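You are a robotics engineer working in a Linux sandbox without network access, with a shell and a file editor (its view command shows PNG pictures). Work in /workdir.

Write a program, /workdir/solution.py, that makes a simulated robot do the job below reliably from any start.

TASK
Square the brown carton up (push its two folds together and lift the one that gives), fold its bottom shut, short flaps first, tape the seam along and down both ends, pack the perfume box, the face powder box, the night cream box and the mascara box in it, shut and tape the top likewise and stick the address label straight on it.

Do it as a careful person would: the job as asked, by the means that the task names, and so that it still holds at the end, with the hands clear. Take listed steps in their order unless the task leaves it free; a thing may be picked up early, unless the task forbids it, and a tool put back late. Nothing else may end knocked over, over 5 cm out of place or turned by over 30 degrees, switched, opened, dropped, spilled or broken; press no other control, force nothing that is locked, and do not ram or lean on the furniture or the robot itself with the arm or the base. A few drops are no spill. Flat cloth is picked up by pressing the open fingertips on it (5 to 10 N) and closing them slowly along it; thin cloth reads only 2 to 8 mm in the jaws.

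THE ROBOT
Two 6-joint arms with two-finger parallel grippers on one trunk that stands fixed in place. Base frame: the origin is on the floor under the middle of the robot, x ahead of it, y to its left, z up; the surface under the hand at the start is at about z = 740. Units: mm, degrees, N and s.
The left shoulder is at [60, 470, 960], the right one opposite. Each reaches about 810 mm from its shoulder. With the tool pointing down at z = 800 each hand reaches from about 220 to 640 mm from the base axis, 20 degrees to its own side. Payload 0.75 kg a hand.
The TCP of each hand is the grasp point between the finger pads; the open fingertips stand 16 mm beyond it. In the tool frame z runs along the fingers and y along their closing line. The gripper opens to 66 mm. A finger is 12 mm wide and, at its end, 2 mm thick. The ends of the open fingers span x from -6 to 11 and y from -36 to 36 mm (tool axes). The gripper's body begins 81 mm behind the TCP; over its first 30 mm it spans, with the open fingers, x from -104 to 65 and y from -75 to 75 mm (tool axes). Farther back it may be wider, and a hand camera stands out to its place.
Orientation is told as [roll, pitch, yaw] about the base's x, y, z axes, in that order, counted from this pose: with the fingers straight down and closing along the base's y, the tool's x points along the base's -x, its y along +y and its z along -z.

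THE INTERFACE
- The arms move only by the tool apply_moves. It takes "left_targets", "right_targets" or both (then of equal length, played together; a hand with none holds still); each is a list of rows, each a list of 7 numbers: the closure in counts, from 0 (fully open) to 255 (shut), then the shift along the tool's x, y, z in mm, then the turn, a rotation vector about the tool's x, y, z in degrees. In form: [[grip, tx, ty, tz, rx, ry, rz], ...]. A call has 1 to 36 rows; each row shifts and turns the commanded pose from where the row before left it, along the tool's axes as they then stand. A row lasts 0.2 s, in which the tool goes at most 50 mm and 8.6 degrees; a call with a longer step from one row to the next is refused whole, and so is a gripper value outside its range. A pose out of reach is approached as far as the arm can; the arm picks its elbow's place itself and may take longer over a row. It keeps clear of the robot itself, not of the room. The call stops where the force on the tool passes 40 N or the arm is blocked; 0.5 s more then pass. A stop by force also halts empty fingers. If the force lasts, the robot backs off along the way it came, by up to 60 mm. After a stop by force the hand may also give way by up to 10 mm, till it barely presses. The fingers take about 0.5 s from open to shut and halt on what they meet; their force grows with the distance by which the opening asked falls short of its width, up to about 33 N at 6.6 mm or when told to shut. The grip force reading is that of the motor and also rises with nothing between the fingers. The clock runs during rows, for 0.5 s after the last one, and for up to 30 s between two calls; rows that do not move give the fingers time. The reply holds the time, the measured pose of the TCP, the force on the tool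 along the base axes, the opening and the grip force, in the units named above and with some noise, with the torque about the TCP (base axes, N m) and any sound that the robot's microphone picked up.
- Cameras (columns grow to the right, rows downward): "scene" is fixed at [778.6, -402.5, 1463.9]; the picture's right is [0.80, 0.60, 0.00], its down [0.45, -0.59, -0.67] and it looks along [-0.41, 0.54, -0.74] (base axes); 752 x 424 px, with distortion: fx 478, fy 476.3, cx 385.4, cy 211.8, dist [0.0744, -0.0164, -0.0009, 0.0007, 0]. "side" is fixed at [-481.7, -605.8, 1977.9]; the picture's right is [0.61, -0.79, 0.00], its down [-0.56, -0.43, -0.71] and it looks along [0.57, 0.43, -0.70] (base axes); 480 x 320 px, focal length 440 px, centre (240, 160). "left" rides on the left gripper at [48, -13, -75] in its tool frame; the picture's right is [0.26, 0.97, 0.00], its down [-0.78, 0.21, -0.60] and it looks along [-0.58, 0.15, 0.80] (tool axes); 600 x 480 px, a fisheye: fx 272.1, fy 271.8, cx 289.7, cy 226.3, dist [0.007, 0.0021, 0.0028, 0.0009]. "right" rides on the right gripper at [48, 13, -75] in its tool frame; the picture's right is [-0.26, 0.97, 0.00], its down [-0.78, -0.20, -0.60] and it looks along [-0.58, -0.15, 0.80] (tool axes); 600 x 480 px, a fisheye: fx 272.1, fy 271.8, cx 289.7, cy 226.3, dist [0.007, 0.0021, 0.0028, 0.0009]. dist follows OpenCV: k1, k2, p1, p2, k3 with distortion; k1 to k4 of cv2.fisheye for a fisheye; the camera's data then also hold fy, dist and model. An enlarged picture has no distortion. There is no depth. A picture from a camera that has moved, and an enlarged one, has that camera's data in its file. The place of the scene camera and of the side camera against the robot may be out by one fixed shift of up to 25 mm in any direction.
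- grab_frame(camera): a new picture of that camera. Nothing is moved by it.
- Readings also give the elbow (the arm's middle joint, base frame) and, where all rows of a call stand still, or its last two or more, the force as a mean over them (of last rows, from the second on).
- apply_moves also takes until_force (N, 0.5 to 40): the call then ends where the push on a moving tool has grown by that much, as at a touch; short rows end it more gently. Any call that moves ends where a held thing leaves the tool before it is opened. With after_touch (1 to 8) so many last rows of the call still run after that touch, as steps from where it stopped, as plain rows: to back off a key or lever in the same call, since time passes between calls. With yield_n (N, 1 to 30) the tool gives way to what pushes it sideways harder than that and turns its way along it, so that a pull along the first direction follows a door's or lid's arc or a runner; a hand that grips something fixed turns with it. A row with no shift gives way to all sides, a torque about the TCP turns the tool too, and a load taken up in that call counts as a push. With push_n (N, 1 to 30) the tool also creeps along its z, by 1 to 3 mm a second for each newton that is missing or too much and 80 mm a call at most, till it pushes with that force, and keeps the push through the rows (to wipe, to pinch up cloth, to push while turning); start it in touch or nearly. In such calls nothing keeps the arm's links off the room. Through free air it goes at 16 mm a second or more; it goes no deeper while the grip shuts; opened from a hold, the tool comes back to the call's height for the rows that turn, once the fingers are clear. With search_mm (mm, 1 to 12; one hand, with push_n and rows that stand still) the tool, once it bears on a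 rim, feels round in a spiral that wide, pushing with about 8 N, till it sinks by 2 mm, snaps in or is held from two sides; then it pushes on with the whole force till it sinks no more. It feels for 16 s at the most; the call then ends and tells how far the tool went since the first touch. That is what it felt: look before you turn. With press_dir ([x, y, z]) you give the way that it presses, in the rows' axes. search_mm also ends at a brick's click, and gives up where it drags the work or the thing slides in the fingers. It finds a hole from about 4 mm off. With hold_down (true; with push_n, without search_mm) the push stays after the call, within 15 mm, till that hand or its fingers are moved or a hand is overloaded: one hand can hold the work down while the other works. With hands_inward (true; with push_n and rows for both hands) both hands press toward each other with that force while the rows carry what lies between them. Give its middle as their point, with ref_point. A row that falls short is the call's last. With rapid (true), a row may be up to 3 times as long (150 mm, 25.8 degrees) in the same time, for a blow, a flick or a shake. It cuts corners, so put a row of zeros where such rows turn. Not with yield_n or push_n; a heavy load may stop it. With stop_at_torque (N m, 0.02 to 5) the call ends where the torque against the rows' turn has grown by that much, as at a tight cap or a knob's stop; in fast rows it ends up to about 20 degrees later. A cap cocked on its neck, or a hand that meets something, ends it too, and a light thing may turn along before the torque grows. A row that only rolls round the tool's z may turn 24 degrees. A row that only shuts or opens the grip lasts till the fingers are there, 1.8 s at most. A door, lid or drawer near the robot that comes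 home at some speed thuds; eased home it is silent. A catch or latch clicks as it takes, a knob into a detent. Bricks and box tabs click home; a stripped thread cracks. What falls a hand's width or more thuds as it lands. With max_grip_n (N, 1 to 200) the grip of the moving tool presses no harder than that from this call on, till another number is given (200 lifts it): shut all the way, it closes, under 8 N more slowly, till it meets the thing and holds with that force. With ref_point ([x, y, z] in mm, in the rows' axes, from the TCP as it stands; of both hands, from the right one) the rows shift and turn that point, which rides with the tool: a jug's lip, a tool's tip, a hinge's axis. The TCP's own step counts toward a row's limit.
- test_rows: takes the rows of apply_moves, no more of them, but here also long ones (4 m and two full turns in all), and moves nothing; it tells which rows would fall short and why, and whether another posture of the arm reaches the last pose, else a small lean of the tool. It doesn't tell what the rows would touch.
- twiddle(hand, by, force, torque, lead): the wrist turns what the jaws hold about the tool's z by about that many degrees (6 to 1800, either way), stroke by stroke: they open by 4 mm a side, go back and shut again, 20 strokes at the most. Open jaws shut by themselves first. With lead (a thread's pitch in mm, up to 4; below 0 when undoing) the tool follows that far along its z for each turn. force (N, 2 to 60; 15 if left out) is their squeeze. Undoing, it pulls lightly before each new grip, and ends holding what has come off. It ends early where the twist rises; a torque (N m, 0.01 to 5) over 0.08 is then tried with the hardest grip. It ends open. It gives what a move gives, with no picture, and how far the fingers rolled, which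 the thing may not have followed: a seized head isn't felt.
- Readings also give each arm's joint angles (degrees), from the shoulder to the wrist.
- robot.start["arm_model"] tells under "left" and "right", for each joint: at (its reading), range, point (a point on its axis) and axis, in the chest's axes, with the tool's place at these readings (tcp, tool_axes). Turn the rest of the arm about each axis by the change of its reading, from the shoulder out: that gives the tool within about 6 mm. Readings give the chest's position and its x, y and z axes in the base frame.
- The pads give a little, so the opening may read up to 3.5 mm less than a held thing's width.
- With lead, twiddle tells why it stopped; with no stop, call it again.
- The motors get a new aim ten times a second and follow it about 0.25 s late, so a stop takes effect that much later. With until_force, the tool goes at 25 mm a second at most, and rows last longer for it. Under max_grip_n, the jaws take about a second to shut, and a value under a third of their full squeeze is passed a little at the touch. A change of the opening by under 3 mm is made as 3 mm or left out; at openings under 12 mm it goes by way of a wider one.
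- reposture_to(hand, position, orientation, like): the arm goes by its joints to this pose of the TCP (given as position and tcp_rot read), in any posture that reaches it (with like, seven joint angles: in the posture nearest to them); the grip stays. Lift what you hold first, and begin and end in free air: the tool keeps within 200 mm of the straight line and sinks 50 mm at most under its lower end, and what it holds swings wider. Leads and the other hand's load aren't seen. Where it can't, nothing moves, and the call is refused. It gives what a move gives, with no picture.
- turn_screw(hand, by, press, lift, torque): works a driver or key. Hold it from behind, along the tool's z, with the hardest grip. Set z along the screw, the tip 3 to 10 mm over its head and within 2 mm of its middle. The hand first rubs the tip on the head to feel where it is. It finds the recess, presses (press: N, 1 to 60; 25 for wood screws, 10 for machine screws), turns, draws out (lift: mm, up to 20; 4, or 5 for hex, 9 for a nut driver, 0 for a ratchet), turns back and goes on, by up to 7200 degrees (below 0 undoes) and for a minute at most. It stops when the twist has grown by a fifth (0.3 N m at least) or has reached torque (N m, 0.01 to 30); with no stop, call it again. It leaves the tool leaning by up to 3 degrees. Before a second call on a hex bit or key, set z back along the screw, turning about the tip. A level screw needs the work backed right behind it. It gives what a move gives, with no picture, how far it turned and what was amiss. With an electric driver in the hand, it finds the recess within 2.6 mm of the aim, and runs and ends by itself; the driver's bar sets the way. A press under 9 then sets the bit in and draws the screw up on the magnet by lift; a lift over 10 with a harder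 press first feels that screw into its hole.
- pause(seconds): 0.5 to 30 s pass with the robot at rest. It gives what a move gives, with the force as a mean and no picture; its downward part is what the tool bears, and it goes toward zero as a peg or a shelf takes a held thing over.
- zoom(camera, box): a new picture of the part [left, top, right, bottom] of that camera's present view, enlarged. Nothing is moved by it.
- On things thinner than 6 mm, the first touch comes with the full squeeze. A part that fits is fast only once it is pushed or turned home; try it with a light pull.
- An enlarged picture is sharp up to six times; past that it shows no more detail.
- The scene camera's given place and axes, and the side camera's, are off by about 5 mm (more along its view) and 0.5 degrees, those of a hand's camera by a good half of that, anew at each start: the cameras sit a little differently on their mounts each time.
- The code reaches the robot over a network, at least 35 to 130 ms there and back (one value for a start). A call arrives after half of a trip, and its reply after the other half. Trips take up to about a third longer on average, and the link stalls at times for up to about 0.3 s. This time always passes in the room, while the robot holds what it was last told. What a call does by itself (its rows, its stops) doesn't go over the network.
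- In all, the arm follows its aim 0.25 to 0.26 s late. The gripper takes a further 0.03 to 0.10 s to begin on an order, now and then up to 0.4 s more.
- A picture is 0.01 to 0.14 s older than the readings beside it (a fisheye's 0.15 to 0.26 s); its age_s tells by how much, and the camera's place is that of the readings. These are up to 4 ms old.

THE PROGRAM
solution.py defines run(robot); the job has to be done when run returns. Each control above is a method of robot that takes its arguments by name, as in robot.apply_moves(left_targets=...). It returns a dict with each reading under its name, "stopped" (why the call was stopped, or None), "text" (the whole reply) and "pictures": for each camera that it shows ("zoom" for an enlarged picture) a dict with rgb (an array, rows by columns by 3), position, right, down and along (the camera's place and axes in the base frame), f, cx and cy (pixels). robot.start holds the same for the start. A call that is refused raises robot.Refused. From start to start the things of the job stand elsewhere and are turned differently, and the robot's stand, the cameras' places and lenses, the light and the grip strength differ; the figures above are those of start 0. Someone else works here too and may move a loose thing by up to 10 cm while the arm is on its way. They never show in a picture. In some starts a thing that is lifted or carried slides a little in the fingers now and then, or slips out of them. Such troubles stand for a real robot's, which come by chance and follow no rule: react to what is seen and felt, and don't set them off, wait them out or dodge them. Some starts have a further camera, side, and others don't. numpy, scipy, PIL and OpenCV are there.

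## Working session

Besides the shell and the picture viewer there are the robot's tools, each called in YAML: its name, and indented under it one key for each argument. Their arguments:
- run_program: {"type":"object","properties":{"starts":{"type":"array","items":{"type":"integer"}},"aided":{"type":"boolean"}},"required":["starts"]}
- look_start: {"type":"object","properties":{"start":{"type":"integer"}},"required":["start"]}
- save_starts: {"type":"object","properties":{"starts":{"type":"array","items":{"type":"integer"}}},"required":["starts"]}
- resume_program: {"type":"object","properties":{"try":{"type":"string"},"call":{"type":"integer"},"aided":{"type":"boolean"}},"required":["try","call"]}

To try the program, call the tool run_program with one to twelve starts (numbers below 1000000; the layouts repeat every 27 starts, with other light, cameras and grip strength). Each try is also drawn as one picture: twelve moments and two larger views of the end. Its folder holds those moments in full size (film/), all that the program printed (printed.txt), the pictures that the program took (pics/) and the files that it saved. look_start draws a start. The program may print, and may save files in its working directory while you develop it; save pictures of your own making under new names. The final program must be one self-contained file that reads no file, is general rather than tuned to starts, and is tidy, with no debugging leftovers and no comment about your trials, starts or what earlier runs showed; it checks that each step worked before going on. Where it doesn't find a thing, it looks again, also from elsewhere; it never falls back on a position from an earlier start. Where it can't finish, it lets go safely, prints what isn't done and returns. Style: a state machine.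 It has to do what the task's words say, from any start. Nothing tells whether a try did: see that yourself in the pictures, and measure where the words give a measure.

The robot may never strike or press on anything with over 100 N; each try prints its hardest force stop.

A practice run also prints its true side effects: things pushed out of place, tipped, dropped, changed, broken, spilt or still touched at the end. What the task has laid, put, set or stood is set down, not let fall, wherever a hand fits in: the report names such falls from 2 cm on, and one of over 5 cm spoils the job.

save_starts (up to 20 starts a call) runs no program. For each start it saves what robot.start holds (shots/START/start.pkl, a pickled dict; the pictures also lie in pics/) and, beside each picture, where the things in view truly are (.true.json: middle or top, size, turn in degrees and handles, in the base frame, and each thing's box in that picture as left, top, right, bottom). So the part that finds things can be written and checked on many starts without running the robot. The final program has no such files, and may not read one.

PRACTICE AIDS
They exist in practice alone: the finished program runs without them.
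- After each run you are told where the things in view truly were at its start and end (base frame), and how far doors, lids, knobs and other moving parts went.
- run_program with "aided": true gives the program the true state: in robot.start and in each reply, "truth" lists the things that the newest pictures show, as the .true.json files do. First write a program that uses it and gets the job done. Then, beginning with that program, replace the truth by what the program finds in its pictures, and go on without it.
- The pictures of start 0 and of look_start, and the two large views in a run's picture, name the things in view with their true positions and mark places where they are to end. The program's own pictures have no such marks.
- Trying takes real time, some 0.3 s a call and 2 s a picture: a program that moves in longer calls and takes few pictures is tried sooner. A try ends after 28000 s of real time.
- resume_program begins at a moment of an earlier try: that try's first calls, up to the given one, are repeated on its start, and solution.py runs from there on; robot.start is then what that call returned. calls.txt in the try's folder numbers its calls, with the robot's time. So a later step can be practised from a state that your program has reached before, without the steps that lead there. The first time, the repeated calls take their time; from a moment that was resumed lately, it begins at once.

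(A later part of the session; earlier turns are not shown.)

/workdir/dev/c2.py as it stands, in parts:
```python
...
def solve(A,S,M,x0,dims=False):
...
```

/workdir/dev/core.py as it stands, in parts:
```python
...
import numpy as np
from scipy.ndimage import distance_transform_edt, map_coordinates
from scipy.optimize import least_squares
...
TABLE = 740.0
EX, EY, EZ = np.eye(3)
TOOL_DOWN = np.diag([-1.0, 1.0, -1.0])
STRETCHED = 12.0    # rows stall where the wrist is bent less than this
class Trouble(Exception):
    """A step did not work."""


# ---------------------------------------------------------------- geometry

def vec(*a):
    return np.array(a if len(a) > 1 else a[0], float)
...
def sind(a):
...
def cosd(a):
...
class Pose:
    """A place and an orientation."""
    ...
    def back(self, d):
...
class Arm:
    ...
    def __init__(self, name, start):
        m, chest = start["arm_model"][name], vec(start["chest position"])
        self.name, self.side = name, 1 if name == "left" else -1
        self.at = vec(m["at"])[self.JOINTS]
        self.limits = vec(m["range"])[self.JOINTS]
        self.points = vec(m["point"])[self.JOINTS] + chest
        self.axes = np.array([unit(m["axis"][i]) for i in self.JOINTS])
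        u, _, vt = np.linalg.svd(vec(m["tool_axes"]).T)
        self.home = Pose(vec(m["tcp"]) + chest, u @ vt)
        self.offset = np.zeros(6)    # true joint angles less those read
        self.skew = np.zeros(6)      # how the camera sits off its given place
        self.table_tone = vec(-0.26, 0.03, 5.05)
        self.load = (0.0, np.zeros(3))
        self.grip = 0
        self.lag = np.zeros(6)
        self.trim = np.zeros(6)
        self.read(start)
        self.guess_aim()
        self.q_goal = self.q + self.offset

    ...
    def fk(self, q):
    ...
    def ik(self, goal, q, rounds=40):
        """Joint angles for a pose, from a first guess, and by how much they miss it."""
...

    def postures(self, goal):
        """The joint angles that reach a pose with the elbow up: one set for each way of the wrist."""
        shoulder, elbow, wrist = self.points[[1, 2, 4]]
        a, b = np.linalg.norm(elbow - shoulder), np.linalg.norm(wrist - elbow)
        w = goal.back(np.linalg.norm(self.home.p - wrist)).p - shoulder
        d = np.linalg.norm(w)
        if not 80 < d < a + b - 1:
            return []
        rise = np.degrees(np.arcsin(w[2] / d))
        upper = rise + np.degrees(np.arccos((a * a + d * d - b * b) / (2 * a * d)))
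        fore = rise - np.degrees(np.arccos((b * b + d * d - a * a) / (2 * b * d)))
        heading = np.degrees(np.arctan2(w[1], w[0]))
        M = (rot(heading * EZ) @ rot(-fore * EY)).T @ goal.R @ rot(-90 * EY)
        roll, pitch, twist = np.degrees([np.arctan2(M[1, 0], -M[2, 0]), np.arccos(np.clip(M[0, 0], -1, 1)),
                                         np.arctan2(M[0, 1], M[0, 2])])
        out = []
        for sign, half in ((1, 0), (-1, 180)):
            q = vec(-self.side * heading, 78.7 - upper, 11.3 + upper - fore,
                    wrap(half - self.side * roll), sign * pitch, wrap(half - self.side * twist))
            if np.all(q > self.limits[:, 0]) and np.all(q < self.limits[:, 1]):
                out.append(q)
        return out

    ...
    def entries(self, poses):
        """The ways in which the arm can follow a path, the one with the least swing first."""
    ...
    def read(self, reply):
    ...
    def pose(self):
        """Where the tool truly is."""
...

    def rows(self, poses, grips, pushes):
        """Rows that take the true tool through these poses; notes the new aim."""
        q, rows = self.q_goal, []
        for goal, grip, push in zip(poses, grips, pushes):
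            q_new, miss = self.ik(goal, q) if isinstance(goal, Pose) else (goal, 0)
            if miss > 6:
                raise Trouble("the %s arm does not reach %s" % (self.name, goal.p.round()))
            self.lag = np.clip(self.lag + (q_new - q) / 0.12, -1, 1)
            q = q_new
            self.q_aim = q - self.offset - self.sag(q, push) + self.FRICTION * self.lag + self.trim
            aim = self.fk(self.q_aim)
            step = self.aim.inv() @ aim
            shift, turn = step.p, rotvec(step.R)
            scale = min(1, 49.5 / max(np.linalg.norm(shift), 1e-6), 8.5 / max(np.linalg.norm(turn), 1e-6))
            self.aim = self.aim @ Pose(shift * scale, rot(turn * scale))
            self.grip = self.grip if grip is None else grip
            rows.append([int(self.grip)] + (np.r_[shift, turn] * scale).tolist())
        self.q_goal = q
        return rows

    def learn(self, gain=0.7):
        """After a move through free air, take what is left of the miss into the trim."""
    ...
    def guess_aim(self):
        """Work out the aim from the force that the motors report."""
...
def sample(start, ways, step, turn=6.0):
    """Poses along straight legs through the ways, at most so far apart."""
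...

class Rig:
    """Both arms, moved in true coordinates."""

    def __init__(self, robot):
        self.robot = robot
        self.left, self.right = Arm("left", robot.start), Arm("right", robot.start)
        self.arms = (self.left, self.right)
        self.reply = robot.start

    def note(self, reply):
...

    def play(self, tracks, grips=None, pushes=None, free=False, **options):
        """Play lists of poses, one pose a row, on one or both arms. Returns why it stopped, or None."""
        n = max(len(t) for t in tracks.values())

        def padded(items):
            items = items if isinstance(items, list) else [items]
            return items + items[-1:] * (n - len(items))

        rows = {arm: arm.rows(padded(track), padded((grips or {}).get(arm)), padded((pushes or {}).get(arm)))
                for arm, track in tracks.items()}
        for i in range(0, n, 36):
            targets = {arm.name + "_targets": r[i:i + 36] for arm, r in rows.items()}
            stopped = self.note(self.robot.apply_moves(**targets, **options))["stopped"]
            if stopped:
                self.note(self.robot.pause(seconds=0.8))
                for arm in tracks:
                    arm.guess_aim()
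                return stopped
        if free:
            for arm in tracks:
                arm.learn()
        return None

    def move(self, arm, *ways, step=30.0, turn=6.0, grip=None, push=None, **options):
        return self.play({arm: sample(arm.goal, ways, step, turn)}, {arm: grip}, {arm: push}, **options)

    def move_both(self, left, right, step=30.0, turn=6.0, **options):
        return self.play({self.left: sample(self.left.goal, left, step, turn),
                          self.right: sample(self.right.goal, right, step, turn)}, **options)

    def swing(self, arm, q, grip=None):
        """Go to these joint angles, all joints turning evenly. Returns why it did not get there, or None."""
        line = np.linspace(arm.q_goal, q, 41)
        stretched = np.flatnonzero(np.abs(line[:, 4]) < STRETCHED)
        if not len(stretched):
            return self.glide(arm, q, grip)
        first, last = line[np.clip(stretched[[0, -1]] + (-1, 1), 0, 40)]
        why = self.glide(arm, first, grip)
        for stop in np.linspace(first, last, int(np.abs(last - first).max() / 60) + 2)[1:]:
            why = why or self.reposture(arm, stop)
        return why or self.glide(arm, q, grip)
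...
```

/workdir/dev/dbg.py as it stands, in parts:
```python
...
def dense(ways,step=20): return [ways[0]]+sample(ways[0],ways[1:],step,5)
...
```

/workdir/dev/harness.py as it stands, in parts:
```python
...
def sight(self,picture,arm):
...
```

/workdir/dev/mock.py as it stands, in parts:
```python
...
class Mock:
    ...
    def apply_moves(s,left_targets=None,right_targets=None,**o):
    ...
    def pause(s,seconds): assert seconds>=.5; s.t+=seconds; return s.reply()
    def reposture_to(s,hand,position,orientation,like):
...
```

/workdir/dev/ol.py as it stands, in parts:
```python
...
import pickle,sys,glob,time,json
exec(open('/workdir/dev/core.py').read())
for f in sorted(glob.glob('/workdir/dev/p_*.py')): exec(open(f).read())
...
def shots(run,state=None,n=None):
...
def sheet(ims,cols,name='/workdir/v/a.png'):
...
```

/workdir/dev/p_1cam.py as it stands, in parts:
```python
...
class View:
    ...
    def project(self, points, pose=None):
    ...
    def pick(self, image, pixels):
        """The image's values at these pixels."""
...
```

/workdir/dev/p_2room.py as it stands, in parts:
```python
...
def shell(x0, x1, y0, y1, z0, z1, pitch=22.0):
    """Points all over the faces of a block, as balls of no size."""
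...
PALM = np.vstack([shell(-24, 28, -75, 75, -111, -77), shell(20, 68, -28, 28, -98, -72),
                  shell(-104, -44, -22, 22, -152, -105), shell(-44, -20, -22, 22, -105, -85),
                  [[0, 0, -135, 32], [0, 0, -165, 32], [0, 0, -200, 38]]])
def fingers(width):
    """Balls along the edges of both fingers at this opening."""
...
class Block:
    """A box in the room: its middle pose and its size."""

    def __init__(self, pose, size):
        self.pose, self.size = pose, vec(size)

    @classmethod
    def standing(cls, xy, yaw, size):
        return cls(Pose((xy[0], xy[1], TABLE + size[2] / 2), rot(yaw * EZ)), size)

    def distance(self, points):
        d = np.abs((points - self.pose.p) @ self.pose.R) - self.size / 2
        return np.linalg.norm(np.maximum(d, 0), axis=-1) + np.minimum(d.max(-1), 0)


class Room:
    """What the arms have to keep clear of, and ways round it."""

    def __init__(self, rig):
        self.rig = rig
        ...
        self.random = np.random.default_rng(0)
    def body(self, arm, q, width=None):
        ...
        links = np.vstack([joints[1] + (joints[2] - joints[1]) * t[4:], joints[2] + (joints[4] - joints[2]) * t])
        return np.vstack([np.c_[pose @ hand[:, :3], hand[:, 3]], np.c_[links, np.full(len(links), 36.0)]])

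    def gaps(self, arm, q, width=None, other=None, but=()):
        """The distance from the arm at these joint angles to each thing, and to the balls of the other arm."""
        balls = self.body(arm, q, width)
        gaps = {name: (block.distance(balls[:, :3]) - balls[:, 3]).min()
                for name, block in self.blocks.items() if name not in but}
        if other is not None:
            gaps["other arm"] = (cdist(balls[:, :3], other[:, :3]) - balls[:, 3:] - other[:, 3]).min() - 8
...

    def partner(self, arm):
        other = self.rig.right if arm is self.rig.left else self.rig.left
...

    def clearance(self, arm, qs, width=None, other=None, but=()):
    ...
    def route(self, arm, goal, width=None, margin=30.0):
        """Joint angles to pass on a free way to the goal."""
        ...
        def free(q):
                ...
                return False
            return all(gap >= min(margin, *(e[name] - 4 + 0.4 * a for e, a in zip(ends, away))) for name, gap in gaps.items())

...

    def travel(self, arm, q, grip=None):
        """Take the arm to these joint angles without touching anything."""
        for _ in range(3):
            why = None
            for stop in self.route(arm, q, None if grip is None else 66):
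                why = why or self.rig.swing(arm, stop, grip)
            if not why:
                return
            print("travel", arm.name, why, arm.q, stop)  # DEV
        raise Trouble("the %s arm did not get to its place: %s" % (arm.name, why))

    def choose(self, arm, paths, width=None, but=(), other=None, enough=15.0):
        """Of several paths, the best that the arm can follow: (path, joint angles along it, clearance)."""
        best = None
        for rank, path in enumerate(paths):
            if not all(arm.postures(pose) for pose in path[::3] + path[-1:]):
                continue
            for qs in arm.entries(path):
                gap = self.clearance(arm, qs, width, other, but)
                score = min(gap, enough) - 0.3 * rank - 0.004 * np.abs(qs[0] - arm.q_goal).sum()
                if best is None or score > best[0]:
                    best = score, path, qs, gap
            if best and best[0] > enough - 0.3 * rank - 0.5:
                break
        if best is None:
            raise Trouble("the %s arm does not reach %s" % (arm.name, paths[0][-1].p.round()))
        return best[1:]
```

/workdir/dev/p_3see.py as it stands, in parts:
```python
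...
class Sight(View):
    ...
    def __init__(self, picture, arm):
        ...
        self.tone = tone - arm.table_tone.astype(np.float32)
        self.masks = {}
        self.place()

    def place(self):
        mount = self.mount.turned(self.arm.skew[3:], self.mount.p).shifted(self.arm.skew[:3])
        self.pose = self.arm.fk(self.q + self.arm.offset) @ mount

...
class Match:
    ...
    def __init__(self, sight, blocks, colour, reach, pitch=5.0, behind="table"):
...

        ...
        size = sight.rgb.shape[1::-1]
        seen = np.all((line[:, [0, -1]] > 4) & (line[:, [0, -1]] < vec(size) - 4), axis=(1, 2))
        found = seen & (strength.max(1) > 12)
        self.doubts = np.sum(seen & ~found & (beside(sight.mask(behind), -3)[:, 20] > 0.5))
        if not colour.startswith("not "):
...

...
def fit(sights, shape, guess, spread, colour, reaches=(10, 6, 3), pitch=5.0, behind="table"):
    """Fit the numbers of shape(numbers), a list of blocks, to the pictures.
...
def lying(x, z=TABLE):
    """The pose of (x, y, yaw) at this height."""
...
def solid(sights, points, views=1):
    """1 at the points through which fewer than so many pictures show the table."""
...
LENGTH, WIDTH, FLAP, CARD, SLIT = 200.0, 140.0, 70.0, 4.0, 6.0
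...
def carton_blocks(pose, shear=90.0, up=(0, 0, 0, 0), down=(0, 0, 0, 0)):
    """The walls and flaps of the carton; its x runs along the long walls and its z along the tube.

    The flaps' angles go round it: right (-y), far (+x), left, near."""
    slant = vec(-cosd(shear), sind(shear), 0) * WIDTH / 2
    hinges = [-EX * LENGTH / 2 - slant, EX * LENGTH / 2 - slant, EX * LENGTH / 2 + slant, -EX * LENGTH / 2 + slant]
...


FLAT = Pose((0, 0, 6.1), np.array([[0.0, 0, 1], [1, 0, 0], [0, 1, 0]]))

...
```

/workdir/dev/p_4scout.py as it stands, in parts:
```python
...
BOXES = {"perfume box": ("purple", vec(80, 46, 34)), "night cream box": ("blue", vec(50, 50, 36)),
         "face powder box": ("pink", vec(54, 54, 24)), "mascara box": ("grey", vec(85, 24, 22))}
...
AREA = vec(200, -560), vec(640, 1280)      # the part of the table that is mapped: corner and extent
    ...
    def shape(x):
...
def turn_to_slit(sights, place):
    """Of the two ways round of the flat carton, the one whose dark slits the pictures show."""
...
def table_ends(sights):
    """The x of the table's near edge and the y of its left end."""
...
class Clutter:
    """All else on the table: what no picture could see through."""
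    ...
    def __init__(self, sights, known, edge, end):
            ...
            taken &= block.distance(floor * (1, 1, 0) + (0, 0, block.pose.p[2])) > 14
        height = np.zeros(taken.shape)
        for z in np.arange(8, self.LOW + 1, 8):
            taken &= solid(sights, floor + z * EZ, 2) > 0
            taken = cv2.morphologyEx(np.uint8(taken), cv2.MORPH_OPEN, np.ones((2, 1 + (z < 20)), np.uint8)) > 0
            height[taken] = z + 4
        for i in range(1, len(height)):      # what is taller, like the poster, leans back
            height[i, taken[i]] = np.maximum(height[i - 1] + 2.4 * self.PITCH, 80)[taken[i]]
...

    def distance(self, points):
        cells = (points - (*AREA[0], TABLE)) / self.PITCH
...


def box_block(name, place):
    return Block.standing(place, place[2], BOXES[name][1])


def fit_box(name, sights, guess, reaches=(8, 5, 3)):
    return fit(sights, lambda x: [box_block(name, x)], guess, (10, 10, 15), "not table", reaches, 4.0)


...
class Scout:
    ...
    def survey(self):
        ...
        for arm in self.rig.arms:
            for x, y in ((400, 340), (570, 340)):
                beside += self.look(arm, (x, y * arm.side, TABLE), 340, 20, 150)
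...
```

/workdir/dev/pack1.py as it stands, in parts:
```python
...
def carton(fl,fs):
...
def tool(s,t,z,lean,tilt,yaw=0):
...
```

View /workdir/v/a.png

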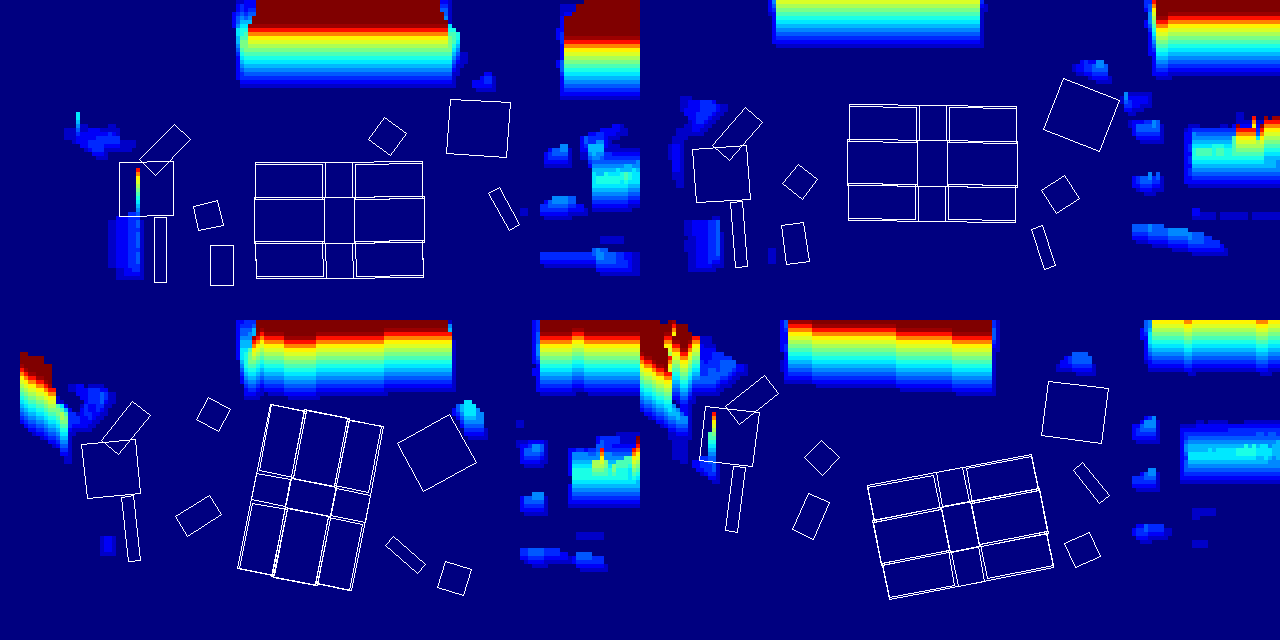

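```bash
cd /workdir && python3 - <<'E'
s=open('dev/p_4scout.py').read()
s=s.replace('''        height = np.zeros(taken.shape)
        for z in np.arange(8, self.LOW + 1, 8):
            taken &= solid(sights, floor + z * EZ, 2) > 0
            taken = cv2.morphologyEx(np.uint8(taken), cv2.MORPH_OPEN, np.ones((2, 1 + (z < 20)), np.uint8)) > 0
            height[taken] = z + 4
''','''        taken, height = binary_opening(taken, np.ones((2, 2))), np.zeros(taken.shape)
        for z in np.arange(8, self.LOW + 1, 8):
            taken &= solid(sights, floor + z * EZ, 2) > 0
            height[taken] = z + 4
''')
s=s.replace("for x, y in ((400, 340), (570, 340)):","for x, y in ((400, 320), (570, 320), (460, 520)):")
open('dev/p_4scout.py','w').write(s)
s=open('dev/core.py').read()
s=s.replace("import distance_transform_edt","import binary_opening, distance_transform_edt")
open('dev/core.py','w').write(s)
E
python3 - <<'E'
exec(open('/workdir/dev/ol.py').read())
S,A=shots('073_start12'); edge,end=table_ends(S); c=Clutter(S,[],edge,end)
for x in (305,405,505):
    i,j=np.int32((vec(x,-410)-AREA[0])/8); print(c.height[i-3:i+4,j-4:j+5].max(1))
E
```

```text
[ 0.  0. 76. 76. 76. 76.  0.]
[  0.    0.   80.  108.  118.4 137.6 119.2]
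[  0.   0. 108. 100.  92.  76.  60.]
```

```bash
cd /workdir && cp dev/core.py dev/core_old.py && python3 - <<'E'
s=open('dev/core.py').read()
s=s.replace('''    """A step did not work."""
''','''    """A step did not work."""


class Stopped(Trouble):
    """An arm was stopped on its way."""
''')
s=s.replace('''    def postures(self, goal):
        """The joint angles that reach a pose with the elbow up: one set for each way of the wrist."""
        shoulder, elbow, wrist = self.points[[1, 2, 4]]
        a, b = np.linalg.norm(elbow - shoulder), np.linalg.norm(wrist - elbow)
        w = goal.back(np.linalg.norm(self.home.p - wrist)).p - shoulder
        d = np.linalg.norm(w)
''','''    def wrist(self, goal):
        """From the shoulder to the wrist, for this pose of the tool."""
        return goal.back(self.lengths[2]).p - self.points[1]

    def slack(self, goal):
        """How much reach is left at this pose."""
        return self.lengths[0] + self.lengths[1] - np.linalg.norm(self.wrist(goal))

    def postures(self, goal):
        """The joint angles that reach a pose with the elbow up: one set for each way of the wrist."""
        (a, b, _), w = self.lengths, self.wrist(goal)
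        d = np.linalg.norm(w)
''')
s=s.replace('''        self.offset = np.zeros(6) ''','''        self.lengths = np.linalg.norm(np.diff([*self.points[[1, 2, 4]], self.home.p], axis=0), axis=1)
        self.offset = np.zeros(6) ''')
a=s.index('    def play(self'); 
s=s[:a]+'''    def play(self, tracks, grips=None, pushes=None, free=False, **options):
        """Play lists of poses, one pose a row, on one or both arms."""
        n = max(len(t) for t in tracks.values())

        def padded(items):
            items = items if isinstance(items, list) else [items]
            return items + items[-1:] * (n - len(items))

        angles = {arm: arm.solve(padded(track)) for arm, track in tracks.items()}
        rows = {arm: arm.rows(qs, padded((grips or {}).get(arm)), padded((pushes or {}).get(arm)))
                for arm, qs in angles.items()}
        for i in range(0, n, 36):
            targets = {arm.name + "_targets": r[i:i + 36] for arm, r in rows.items()}
            stopped = self.note(self.robot.apply_moves(**targets, **options))["stopped"]
            if stopped:
                self.regain(stopped, *self.arms)
        if free:
            for arm in tracks:
                arm.learn()

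    def regain(self, why, *arms):
        """After a stop, find out what these arms now aim at."""
        self.note(self.robot.pause(seconds=0.8))
        for arm in arms:
            arm.guess_aim()
        raise Stopped(why)

    def move(self, arm, *ways, step=30.0, turn=6.0, grip=None, push=None, **options):
        self.play({arm: sample(arm.goal, ways, step, turn)}, {arm: grip}, {arm: push}, **options)

    def move_all(self, ways, step=30.0, turn=6.0, **options):
        self.play({arm: sample(arm.goal, way, step, turn) for arm, way in ways.items()}, **options)

    def settle(self, goals, within=1.0):
        """Go to these poses in free air and take out what the joints' friction leaves."""
        for _ in range(4):
            self.move_all({arm: [goal] for arm, goal in goals.items()}, 15.0, free=True)
            if all(arm.pose.gap(goal)[0] < within for arm, goal in goals.items()):
                break

    def swing(self, arm, q, grip=None):
        """Go to these joint angles, all joints turning evenly."""
        line = np.linspace(arm.q_goal, q, 41)
        stretched = np.flatnonzero(np.abs(line[:, 4]) < STRETCHED)
        if len(stretched):
            first, last = line[np.clip(stretched[[0, -1]] + (-1, 1), 0, 40)]
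            self.glide(arm, first, grip)
            for stop in np.linspace(first, last, int(np.abs(last - first).max() / 60) + 2)[1:]:
                self.reposture(arm, stop)
        self.glide(arm, q, grip)

    def glide(self, arm, q, grip):
        n = int(np.abs(q - arm.q_goal).sum() / 3) + 2
        track, last = [], arm.q_goal
        for t in np.linspace(0, 1, n)[1:]:
            here = arm.q_goal + t * (q - arm.q_goal)
            mm, deg = arm.fk(last).gap(arm.fk(here))
            if mm > 25 or deg > 4.5 or np.abs(here - last).max() > 5 or t == 1:
                track.append(here)
                last = here
        self.play({arm: track}, {arm: grip}, free=True)
        self.confirm(arm)

    def reposture(self, arm, q):
        """Take the wrist through its stretched position, where rows would stall."""
        arm.rows([q], [None], [None])
        arm.aim = arm.fk(arm.q_aim)
        turn = Rotation.from_matrix(arm.aim.R @ TOOL_DOWN).as_euler("xyz", degrees=True)
        try:
            self.note(self.robot.reposture_to(hand=arm.name, position=arm.aim.p.tolist(), orientation=turn.tolist(),
                                              like=np.insert(arm.q_aim, 2, 0).tolist()))
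        except self.robot.Refused as why:
            self.regain(str(why), arm)
        self.confirm(arm)

    def confirm(self, arm):
        mm, deg = arm.pose.gap(arm.goal)
        if mm > 20 or deg > 12 or np.abs(arm.q + arm.offset - arm.q_goal).max() > 20:
            self.regain("the %s arm is not where it was sent" % arm.name, arm)

    def set_grip(self, grips, force=200):
        """Open or shut the fingers, pressing no harder than the force."""
        for arm, grip in grips.items():
            arm.grip = grip
        rows = {arm.name + "_targets": [[int(grip), 0, 0, 0, 0, 0, 0]] for arm, grip in grips.items()}
        self.note(self.robot.apply_moves(**rows, max_grip_n=force))


def opening(width):
    """The grip value for an opening in mm."""
    return round(255 * (1 - min(width, 66) / 66))
'''
s=s.replace('''    def rows(self, poses, grips, pushes):
        """Rows that take the true tool through these poses; notes the new aim."""
        q, rows = self.q_goal, []
        for goal, grip, push in zip(poses, grips, pushes):
            q_new, miss = self.ik(goal, q) if isinstance(goal, Pose) else (goal, 0)
            if miss > 6:
                raise Trouble("the %s arm does not reach %s" % (self.name, goal.p.round()))
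''','''    def solve(self, track):
        """The joint angles for a track of poses or joint angles, from where the arm is."""
        q, out = self.q_goal, []
        for goal in track:
            q, miss = self.ik(goal, q) if isinstance(goal, Pose) else (goal, 0)
            if miss > 6:
                raise Trouble("the %s arm does not reach %s" % (self.name, goal.p.round()))
            out.append(q)
        return out

    def rows(self, angles, grips, pushes):
        """Rows that take the true arm through these joint angles; notes the new aim."""
        q, rows = self.q_goal, []
        for q_new, grip, push in zip(angles, grips, pushes):
''')
s=s.replace('''class Rig:''','''def dense(ways, step=25.0):
    return [ways[0]] + sample(ways[0], ways[1:], step, 8.0)


class Rig:''')
open('dev/core.py','w').write(s)

s=open('dev/p_2room.py').read()
s=s.replace('''class Room:''','''class Group:
    """Blocks taken as one thing."""

    def __init__(self, blocks):
        self.blocks = blocks

    def distance(self, points):
        return np.min([block.distance(points) for block in self.blocks], 0)


def placed(pose, balls):
    return np.c_[pose @ balls[:, :3], balls[:, 3]]


def balls_of(blocks):
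    return np.vstack([placed(b.pose, shell(*np.outer(b.size, (-0.5, 0.5)).ravel())) for b in blocks])


def swept(poses, width=0.0):
    """Balls of the hand at all these poses."""
    hand = np.vstack([PALM, fingers(width)])
    return np.vstack([placed(pose, hand) for pose in poses])


def thinned(balls, pitch=12.0):
    return balls[np.unique(np.round(balls / pitch), axis=0, return_index=True)[1]]


def gap(thing, balls):
    return (thing.distance(balls[:, :3]) - balls[:, 3]).min()


class Room:''')
s=s.replace("return np.vstack([np.c_[pose @ hand[:, :3], hand[:, 3]], np.c_[links","return np.vstack([placed(pose, hand), np.c_[links")
s=s.replace('''        gaps = {name: (block.distance(balls[:, :3]) - balls[:, 3]).min()
                for name, block in self.blocks.items() if name not in but}
''','''        gaps = {name: gap(block, balls) for name, block in self.blocks.items() if name not in but}
''')
s=s.replace("return all(gap >= min(margin, *(e[name] - 4 + 0.4 * a for e, a in zip(ends, away))) for name, gap in gaps.items())","return all(d >= min(margin, *(e[name] - 4 + 0.4 * a for e, a in zip(ends, away))) for name, d in gaps.items())")
s=s.replace('''    def partner(self, arm):''','''    def free(self, balls, but=("table",)):
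        """The least distance from these balls to a thing."""
        return min(gap(block, balls) for name, block in self.blocks.items() if name not in but)

    def partner(self, arm):''')
a=s.index('    def travel(self')
s=s[:a]+'''    def travel(self, arm, q, grip=None):
        """Take the arm to these joint angles without touching anything."""
        for tries_left in (2, 1, 0):
            try:
                for stop in self.route(arm, q, None if grip is None else 66):
                    self.rig.swing(arm, stop, grip)
                return
            except Stopped as why:
                print("travel", arm.name, why, arm.q, stop)  # DEV
                if not tries_left:
                    raise

    def choose(self, arm, paths, width=None, but=(), enough=15.0):
        """Of several paths, the first that is clear enough, or the clearest: (its number, joint angles, clearance)."""
        best = None
        for rank, ways in enumerate(paths):
            if not all(arm.slack(pose) > 4 for pose in ways):
                continue
            for qs in arm.entries(dense(ways)):
                room = self.clearance(arm, qs, width, None, but)
                score = min(room, enough) - 0.3 * rank - 0.004 * np.abs(qs[0] - arm.q_goal).sum() - 2 * (qs[0, 4] < 0)
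                if best is None or score > best[0]:
                    best = score, rank, qs, room
            if best and best[3] > enough - 0.3 * rank:
                break
        if best is None:
            raise Trouble("the %s arm does not reach %s" % (arm.name, paths[0][-1].p.round()))
        return best[1:]

    def enter(self, arm, paths, grip, but=("carton", "table")):
        """Go to the beginning of the best of these paths; returns its number."""
        rank, qs, room = self.choose(arm, paths, None if grip is None else 66 * (1 - grip / 255), but)
        print("   enter", arm.name, rank, qs[0].round(), qs[-1].round(), round(room))  # DEV
        if room < -4:
            raise Trouble("no room for the %s hand" % arm.name)
        self.travel(arm, qs[0], grip)
        return rank
'''
open('dev/p_2room.py','w').write(s)

s=open('dev/p_3see.py').read()
s=s.replace("slant = vec(-cosd(shear), sind(shear), 0) * WIDTH / 2","slant = vec(cosd(shear), sind(shear), 0) * WIDTH / 2")
a=s.index('FLAT = Pose(')
s=s[:a]+'''def lying_middle(pose, shear):
    """The middle of the carton that lies on a long wall, bottom flaps toward -x, upper long wall toward -y."""
    return pose @ Pose((0, WIDTH / 2 * (1 - cosd(shear)), 3.7 + WIDTH / 2 * sind(shear)), np.stack([EY, -EZ, -EX], 1))


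def flat_carton(pose, shear=2.0):
    return carton_blocks(lying_middle(pose, shear), shear)
'''
s=s.replace('''        self.masks = {}
''','''        self.masks = {}
        self.hidden = np.zeros(self.rgb.shape[:2], np.uint8)
        for finger in (fingers(arm.width)[side::2, :3] for side in (0, 1)):
            outline = cv2.convexHull(np.int32(self.project(finger, self.mount)))
            cv2.polylines(cv2.fillConvexPoly(self.hidden, outline, 1), [outline], True, 1, 12)
''')
s=s.replace('''axis=(1, 2))
''','''axis=(1, 2))
        seen &= sight.pick(sight.hidden, pixels) == 0
''')
open('dev/p_3see.py','w').write(s)
s=open('dev/p_4scout.py').read()
s=s.replace('''def box_block(name, place):
    return Block.standing(place, place[2], BOXES[name][1])


def fit_box(name, sights, guess, reaches=(8, 5, 3)):
    return fit(sights, lambda x: [box_block(name, x)], guess, (10, 10, 15), "not table", reaches, 4.0)
''','''def box_block(name, place, z=TABLE):
    size = BOXES[name][1]
    return Block(lying(place, z + size[2] / 2), size)


def fit_box(name, sights, guess, z=TABLE):
    """Fit a box that stands on the table or, higher up, on the carton."""
    ground = "table" if z == TABLE else "card"
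    return fit(sights, lambda x: [box_block(name, x, z)], guess, (10, 10, 15), "not " + ground, (9, 5, 3), 4.0, ground)
''')
open('dev/p_4scout.py','w').write(s)
s=open('dev/p_2room.py').read()
a=s.index('    @classmethod'); b=s.index('    def distance')
s=s[:a]+s[b:]
open('dev/p_2room.py','w').write(s)
E
cat > /tmp/t3.py <<'E'
exec(open('/workdir/dev/ol.py').read())
S,A=shots('073_start12'); print(A['left'].lengths)
ims=[]
for s in (S[0],S[-1]):
    im=s.raw[...,::-1].copy(); im[s.hidden>0,2]=160; ims.append(im)
sheet(ims,2)
print(fit(S,lambda x:flat_carton(lying(x)),(395,37,0),(9,9,3),'card',(6,3)),turn_to_slit(S,vec(395.7,37.3,180.2)))
E
python3 /tmp/t3.py
```

```text
[305.9 300.  199.7]
(array([395.6,  37.2,   0.2]), np.float64(0.9649177274138466), array([0.1, 0.1, 0. ])) [395.7  37.3   0.2]
```

View /workdir/v/a.png

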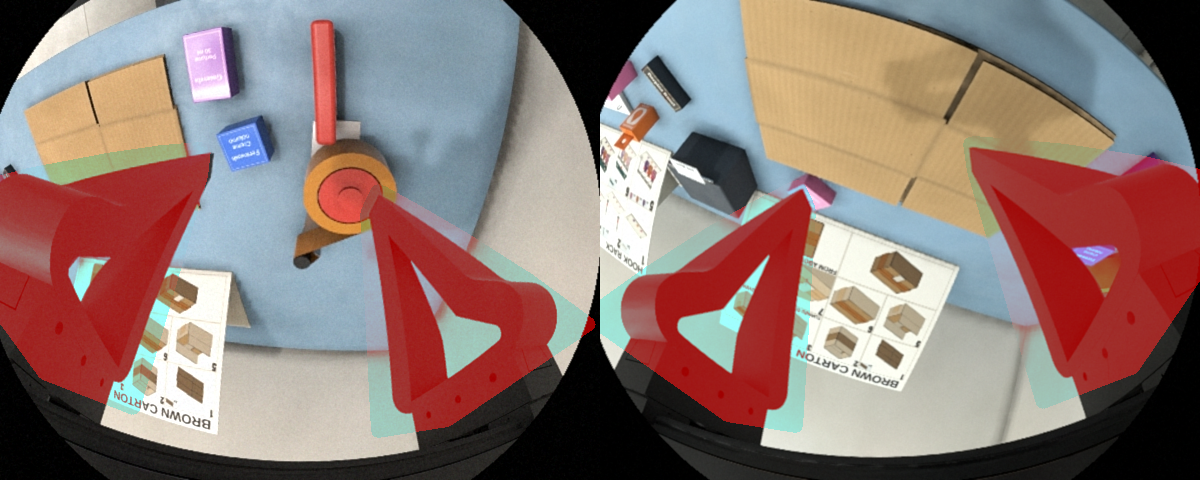

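```bash
cd /workdir && ls dev && wc -l dev/*.py && cat dev/mk.sh
```

```text
c2.py
cal1.py
cal2.py
cal3.py
calib.py
core.py
core_old.py
dbg.py
harness.py
last.sh
layouts.py
lib0.py
m.py
mk.sh
mock.py
off.py
ol.py
ov.py
p_1cam.py
p_2room.py
p_3see.py
p_4scout.py
p_6job.py
pack1.py
pr.sh
study1.py
t.py
zs.sh
    32 dev/c2.py
    48 dev/cal1.py
    33 dev/cal2.py
    17 dev/cal3.py
    32 dev/calib.py
   398 dev/core.py
   362 dev/core_old.py
   152 dev/dbg.py
    89 dev/harness.py
    24 dev/layouts.py
    82 dev/lib0.py
    12 dev/m.py
    40 dev/mock.py
     8 dev/off.py
    33 dev/ol.py
    18 dev/ov.py
    62 dev/p_1cam.py
   182 dev/p_2room.py
   218 dev/p_3see.py
   239 dev/p_4scout.py
    43 dev/p_6job.py
    19 dev/pack1.py
    22 dev/study1.py
    10 dev/t.py
  2175 total
#!/bin/bash
# mk.sh < experiment : builds solution.py from the parts, the harness and stdin
cd /workdir; cat dev/core.py $(ls dev/p_*.py 2>/dev/null) dev/harness.py - > solution.py; python3 -m py_compile solution.py
```

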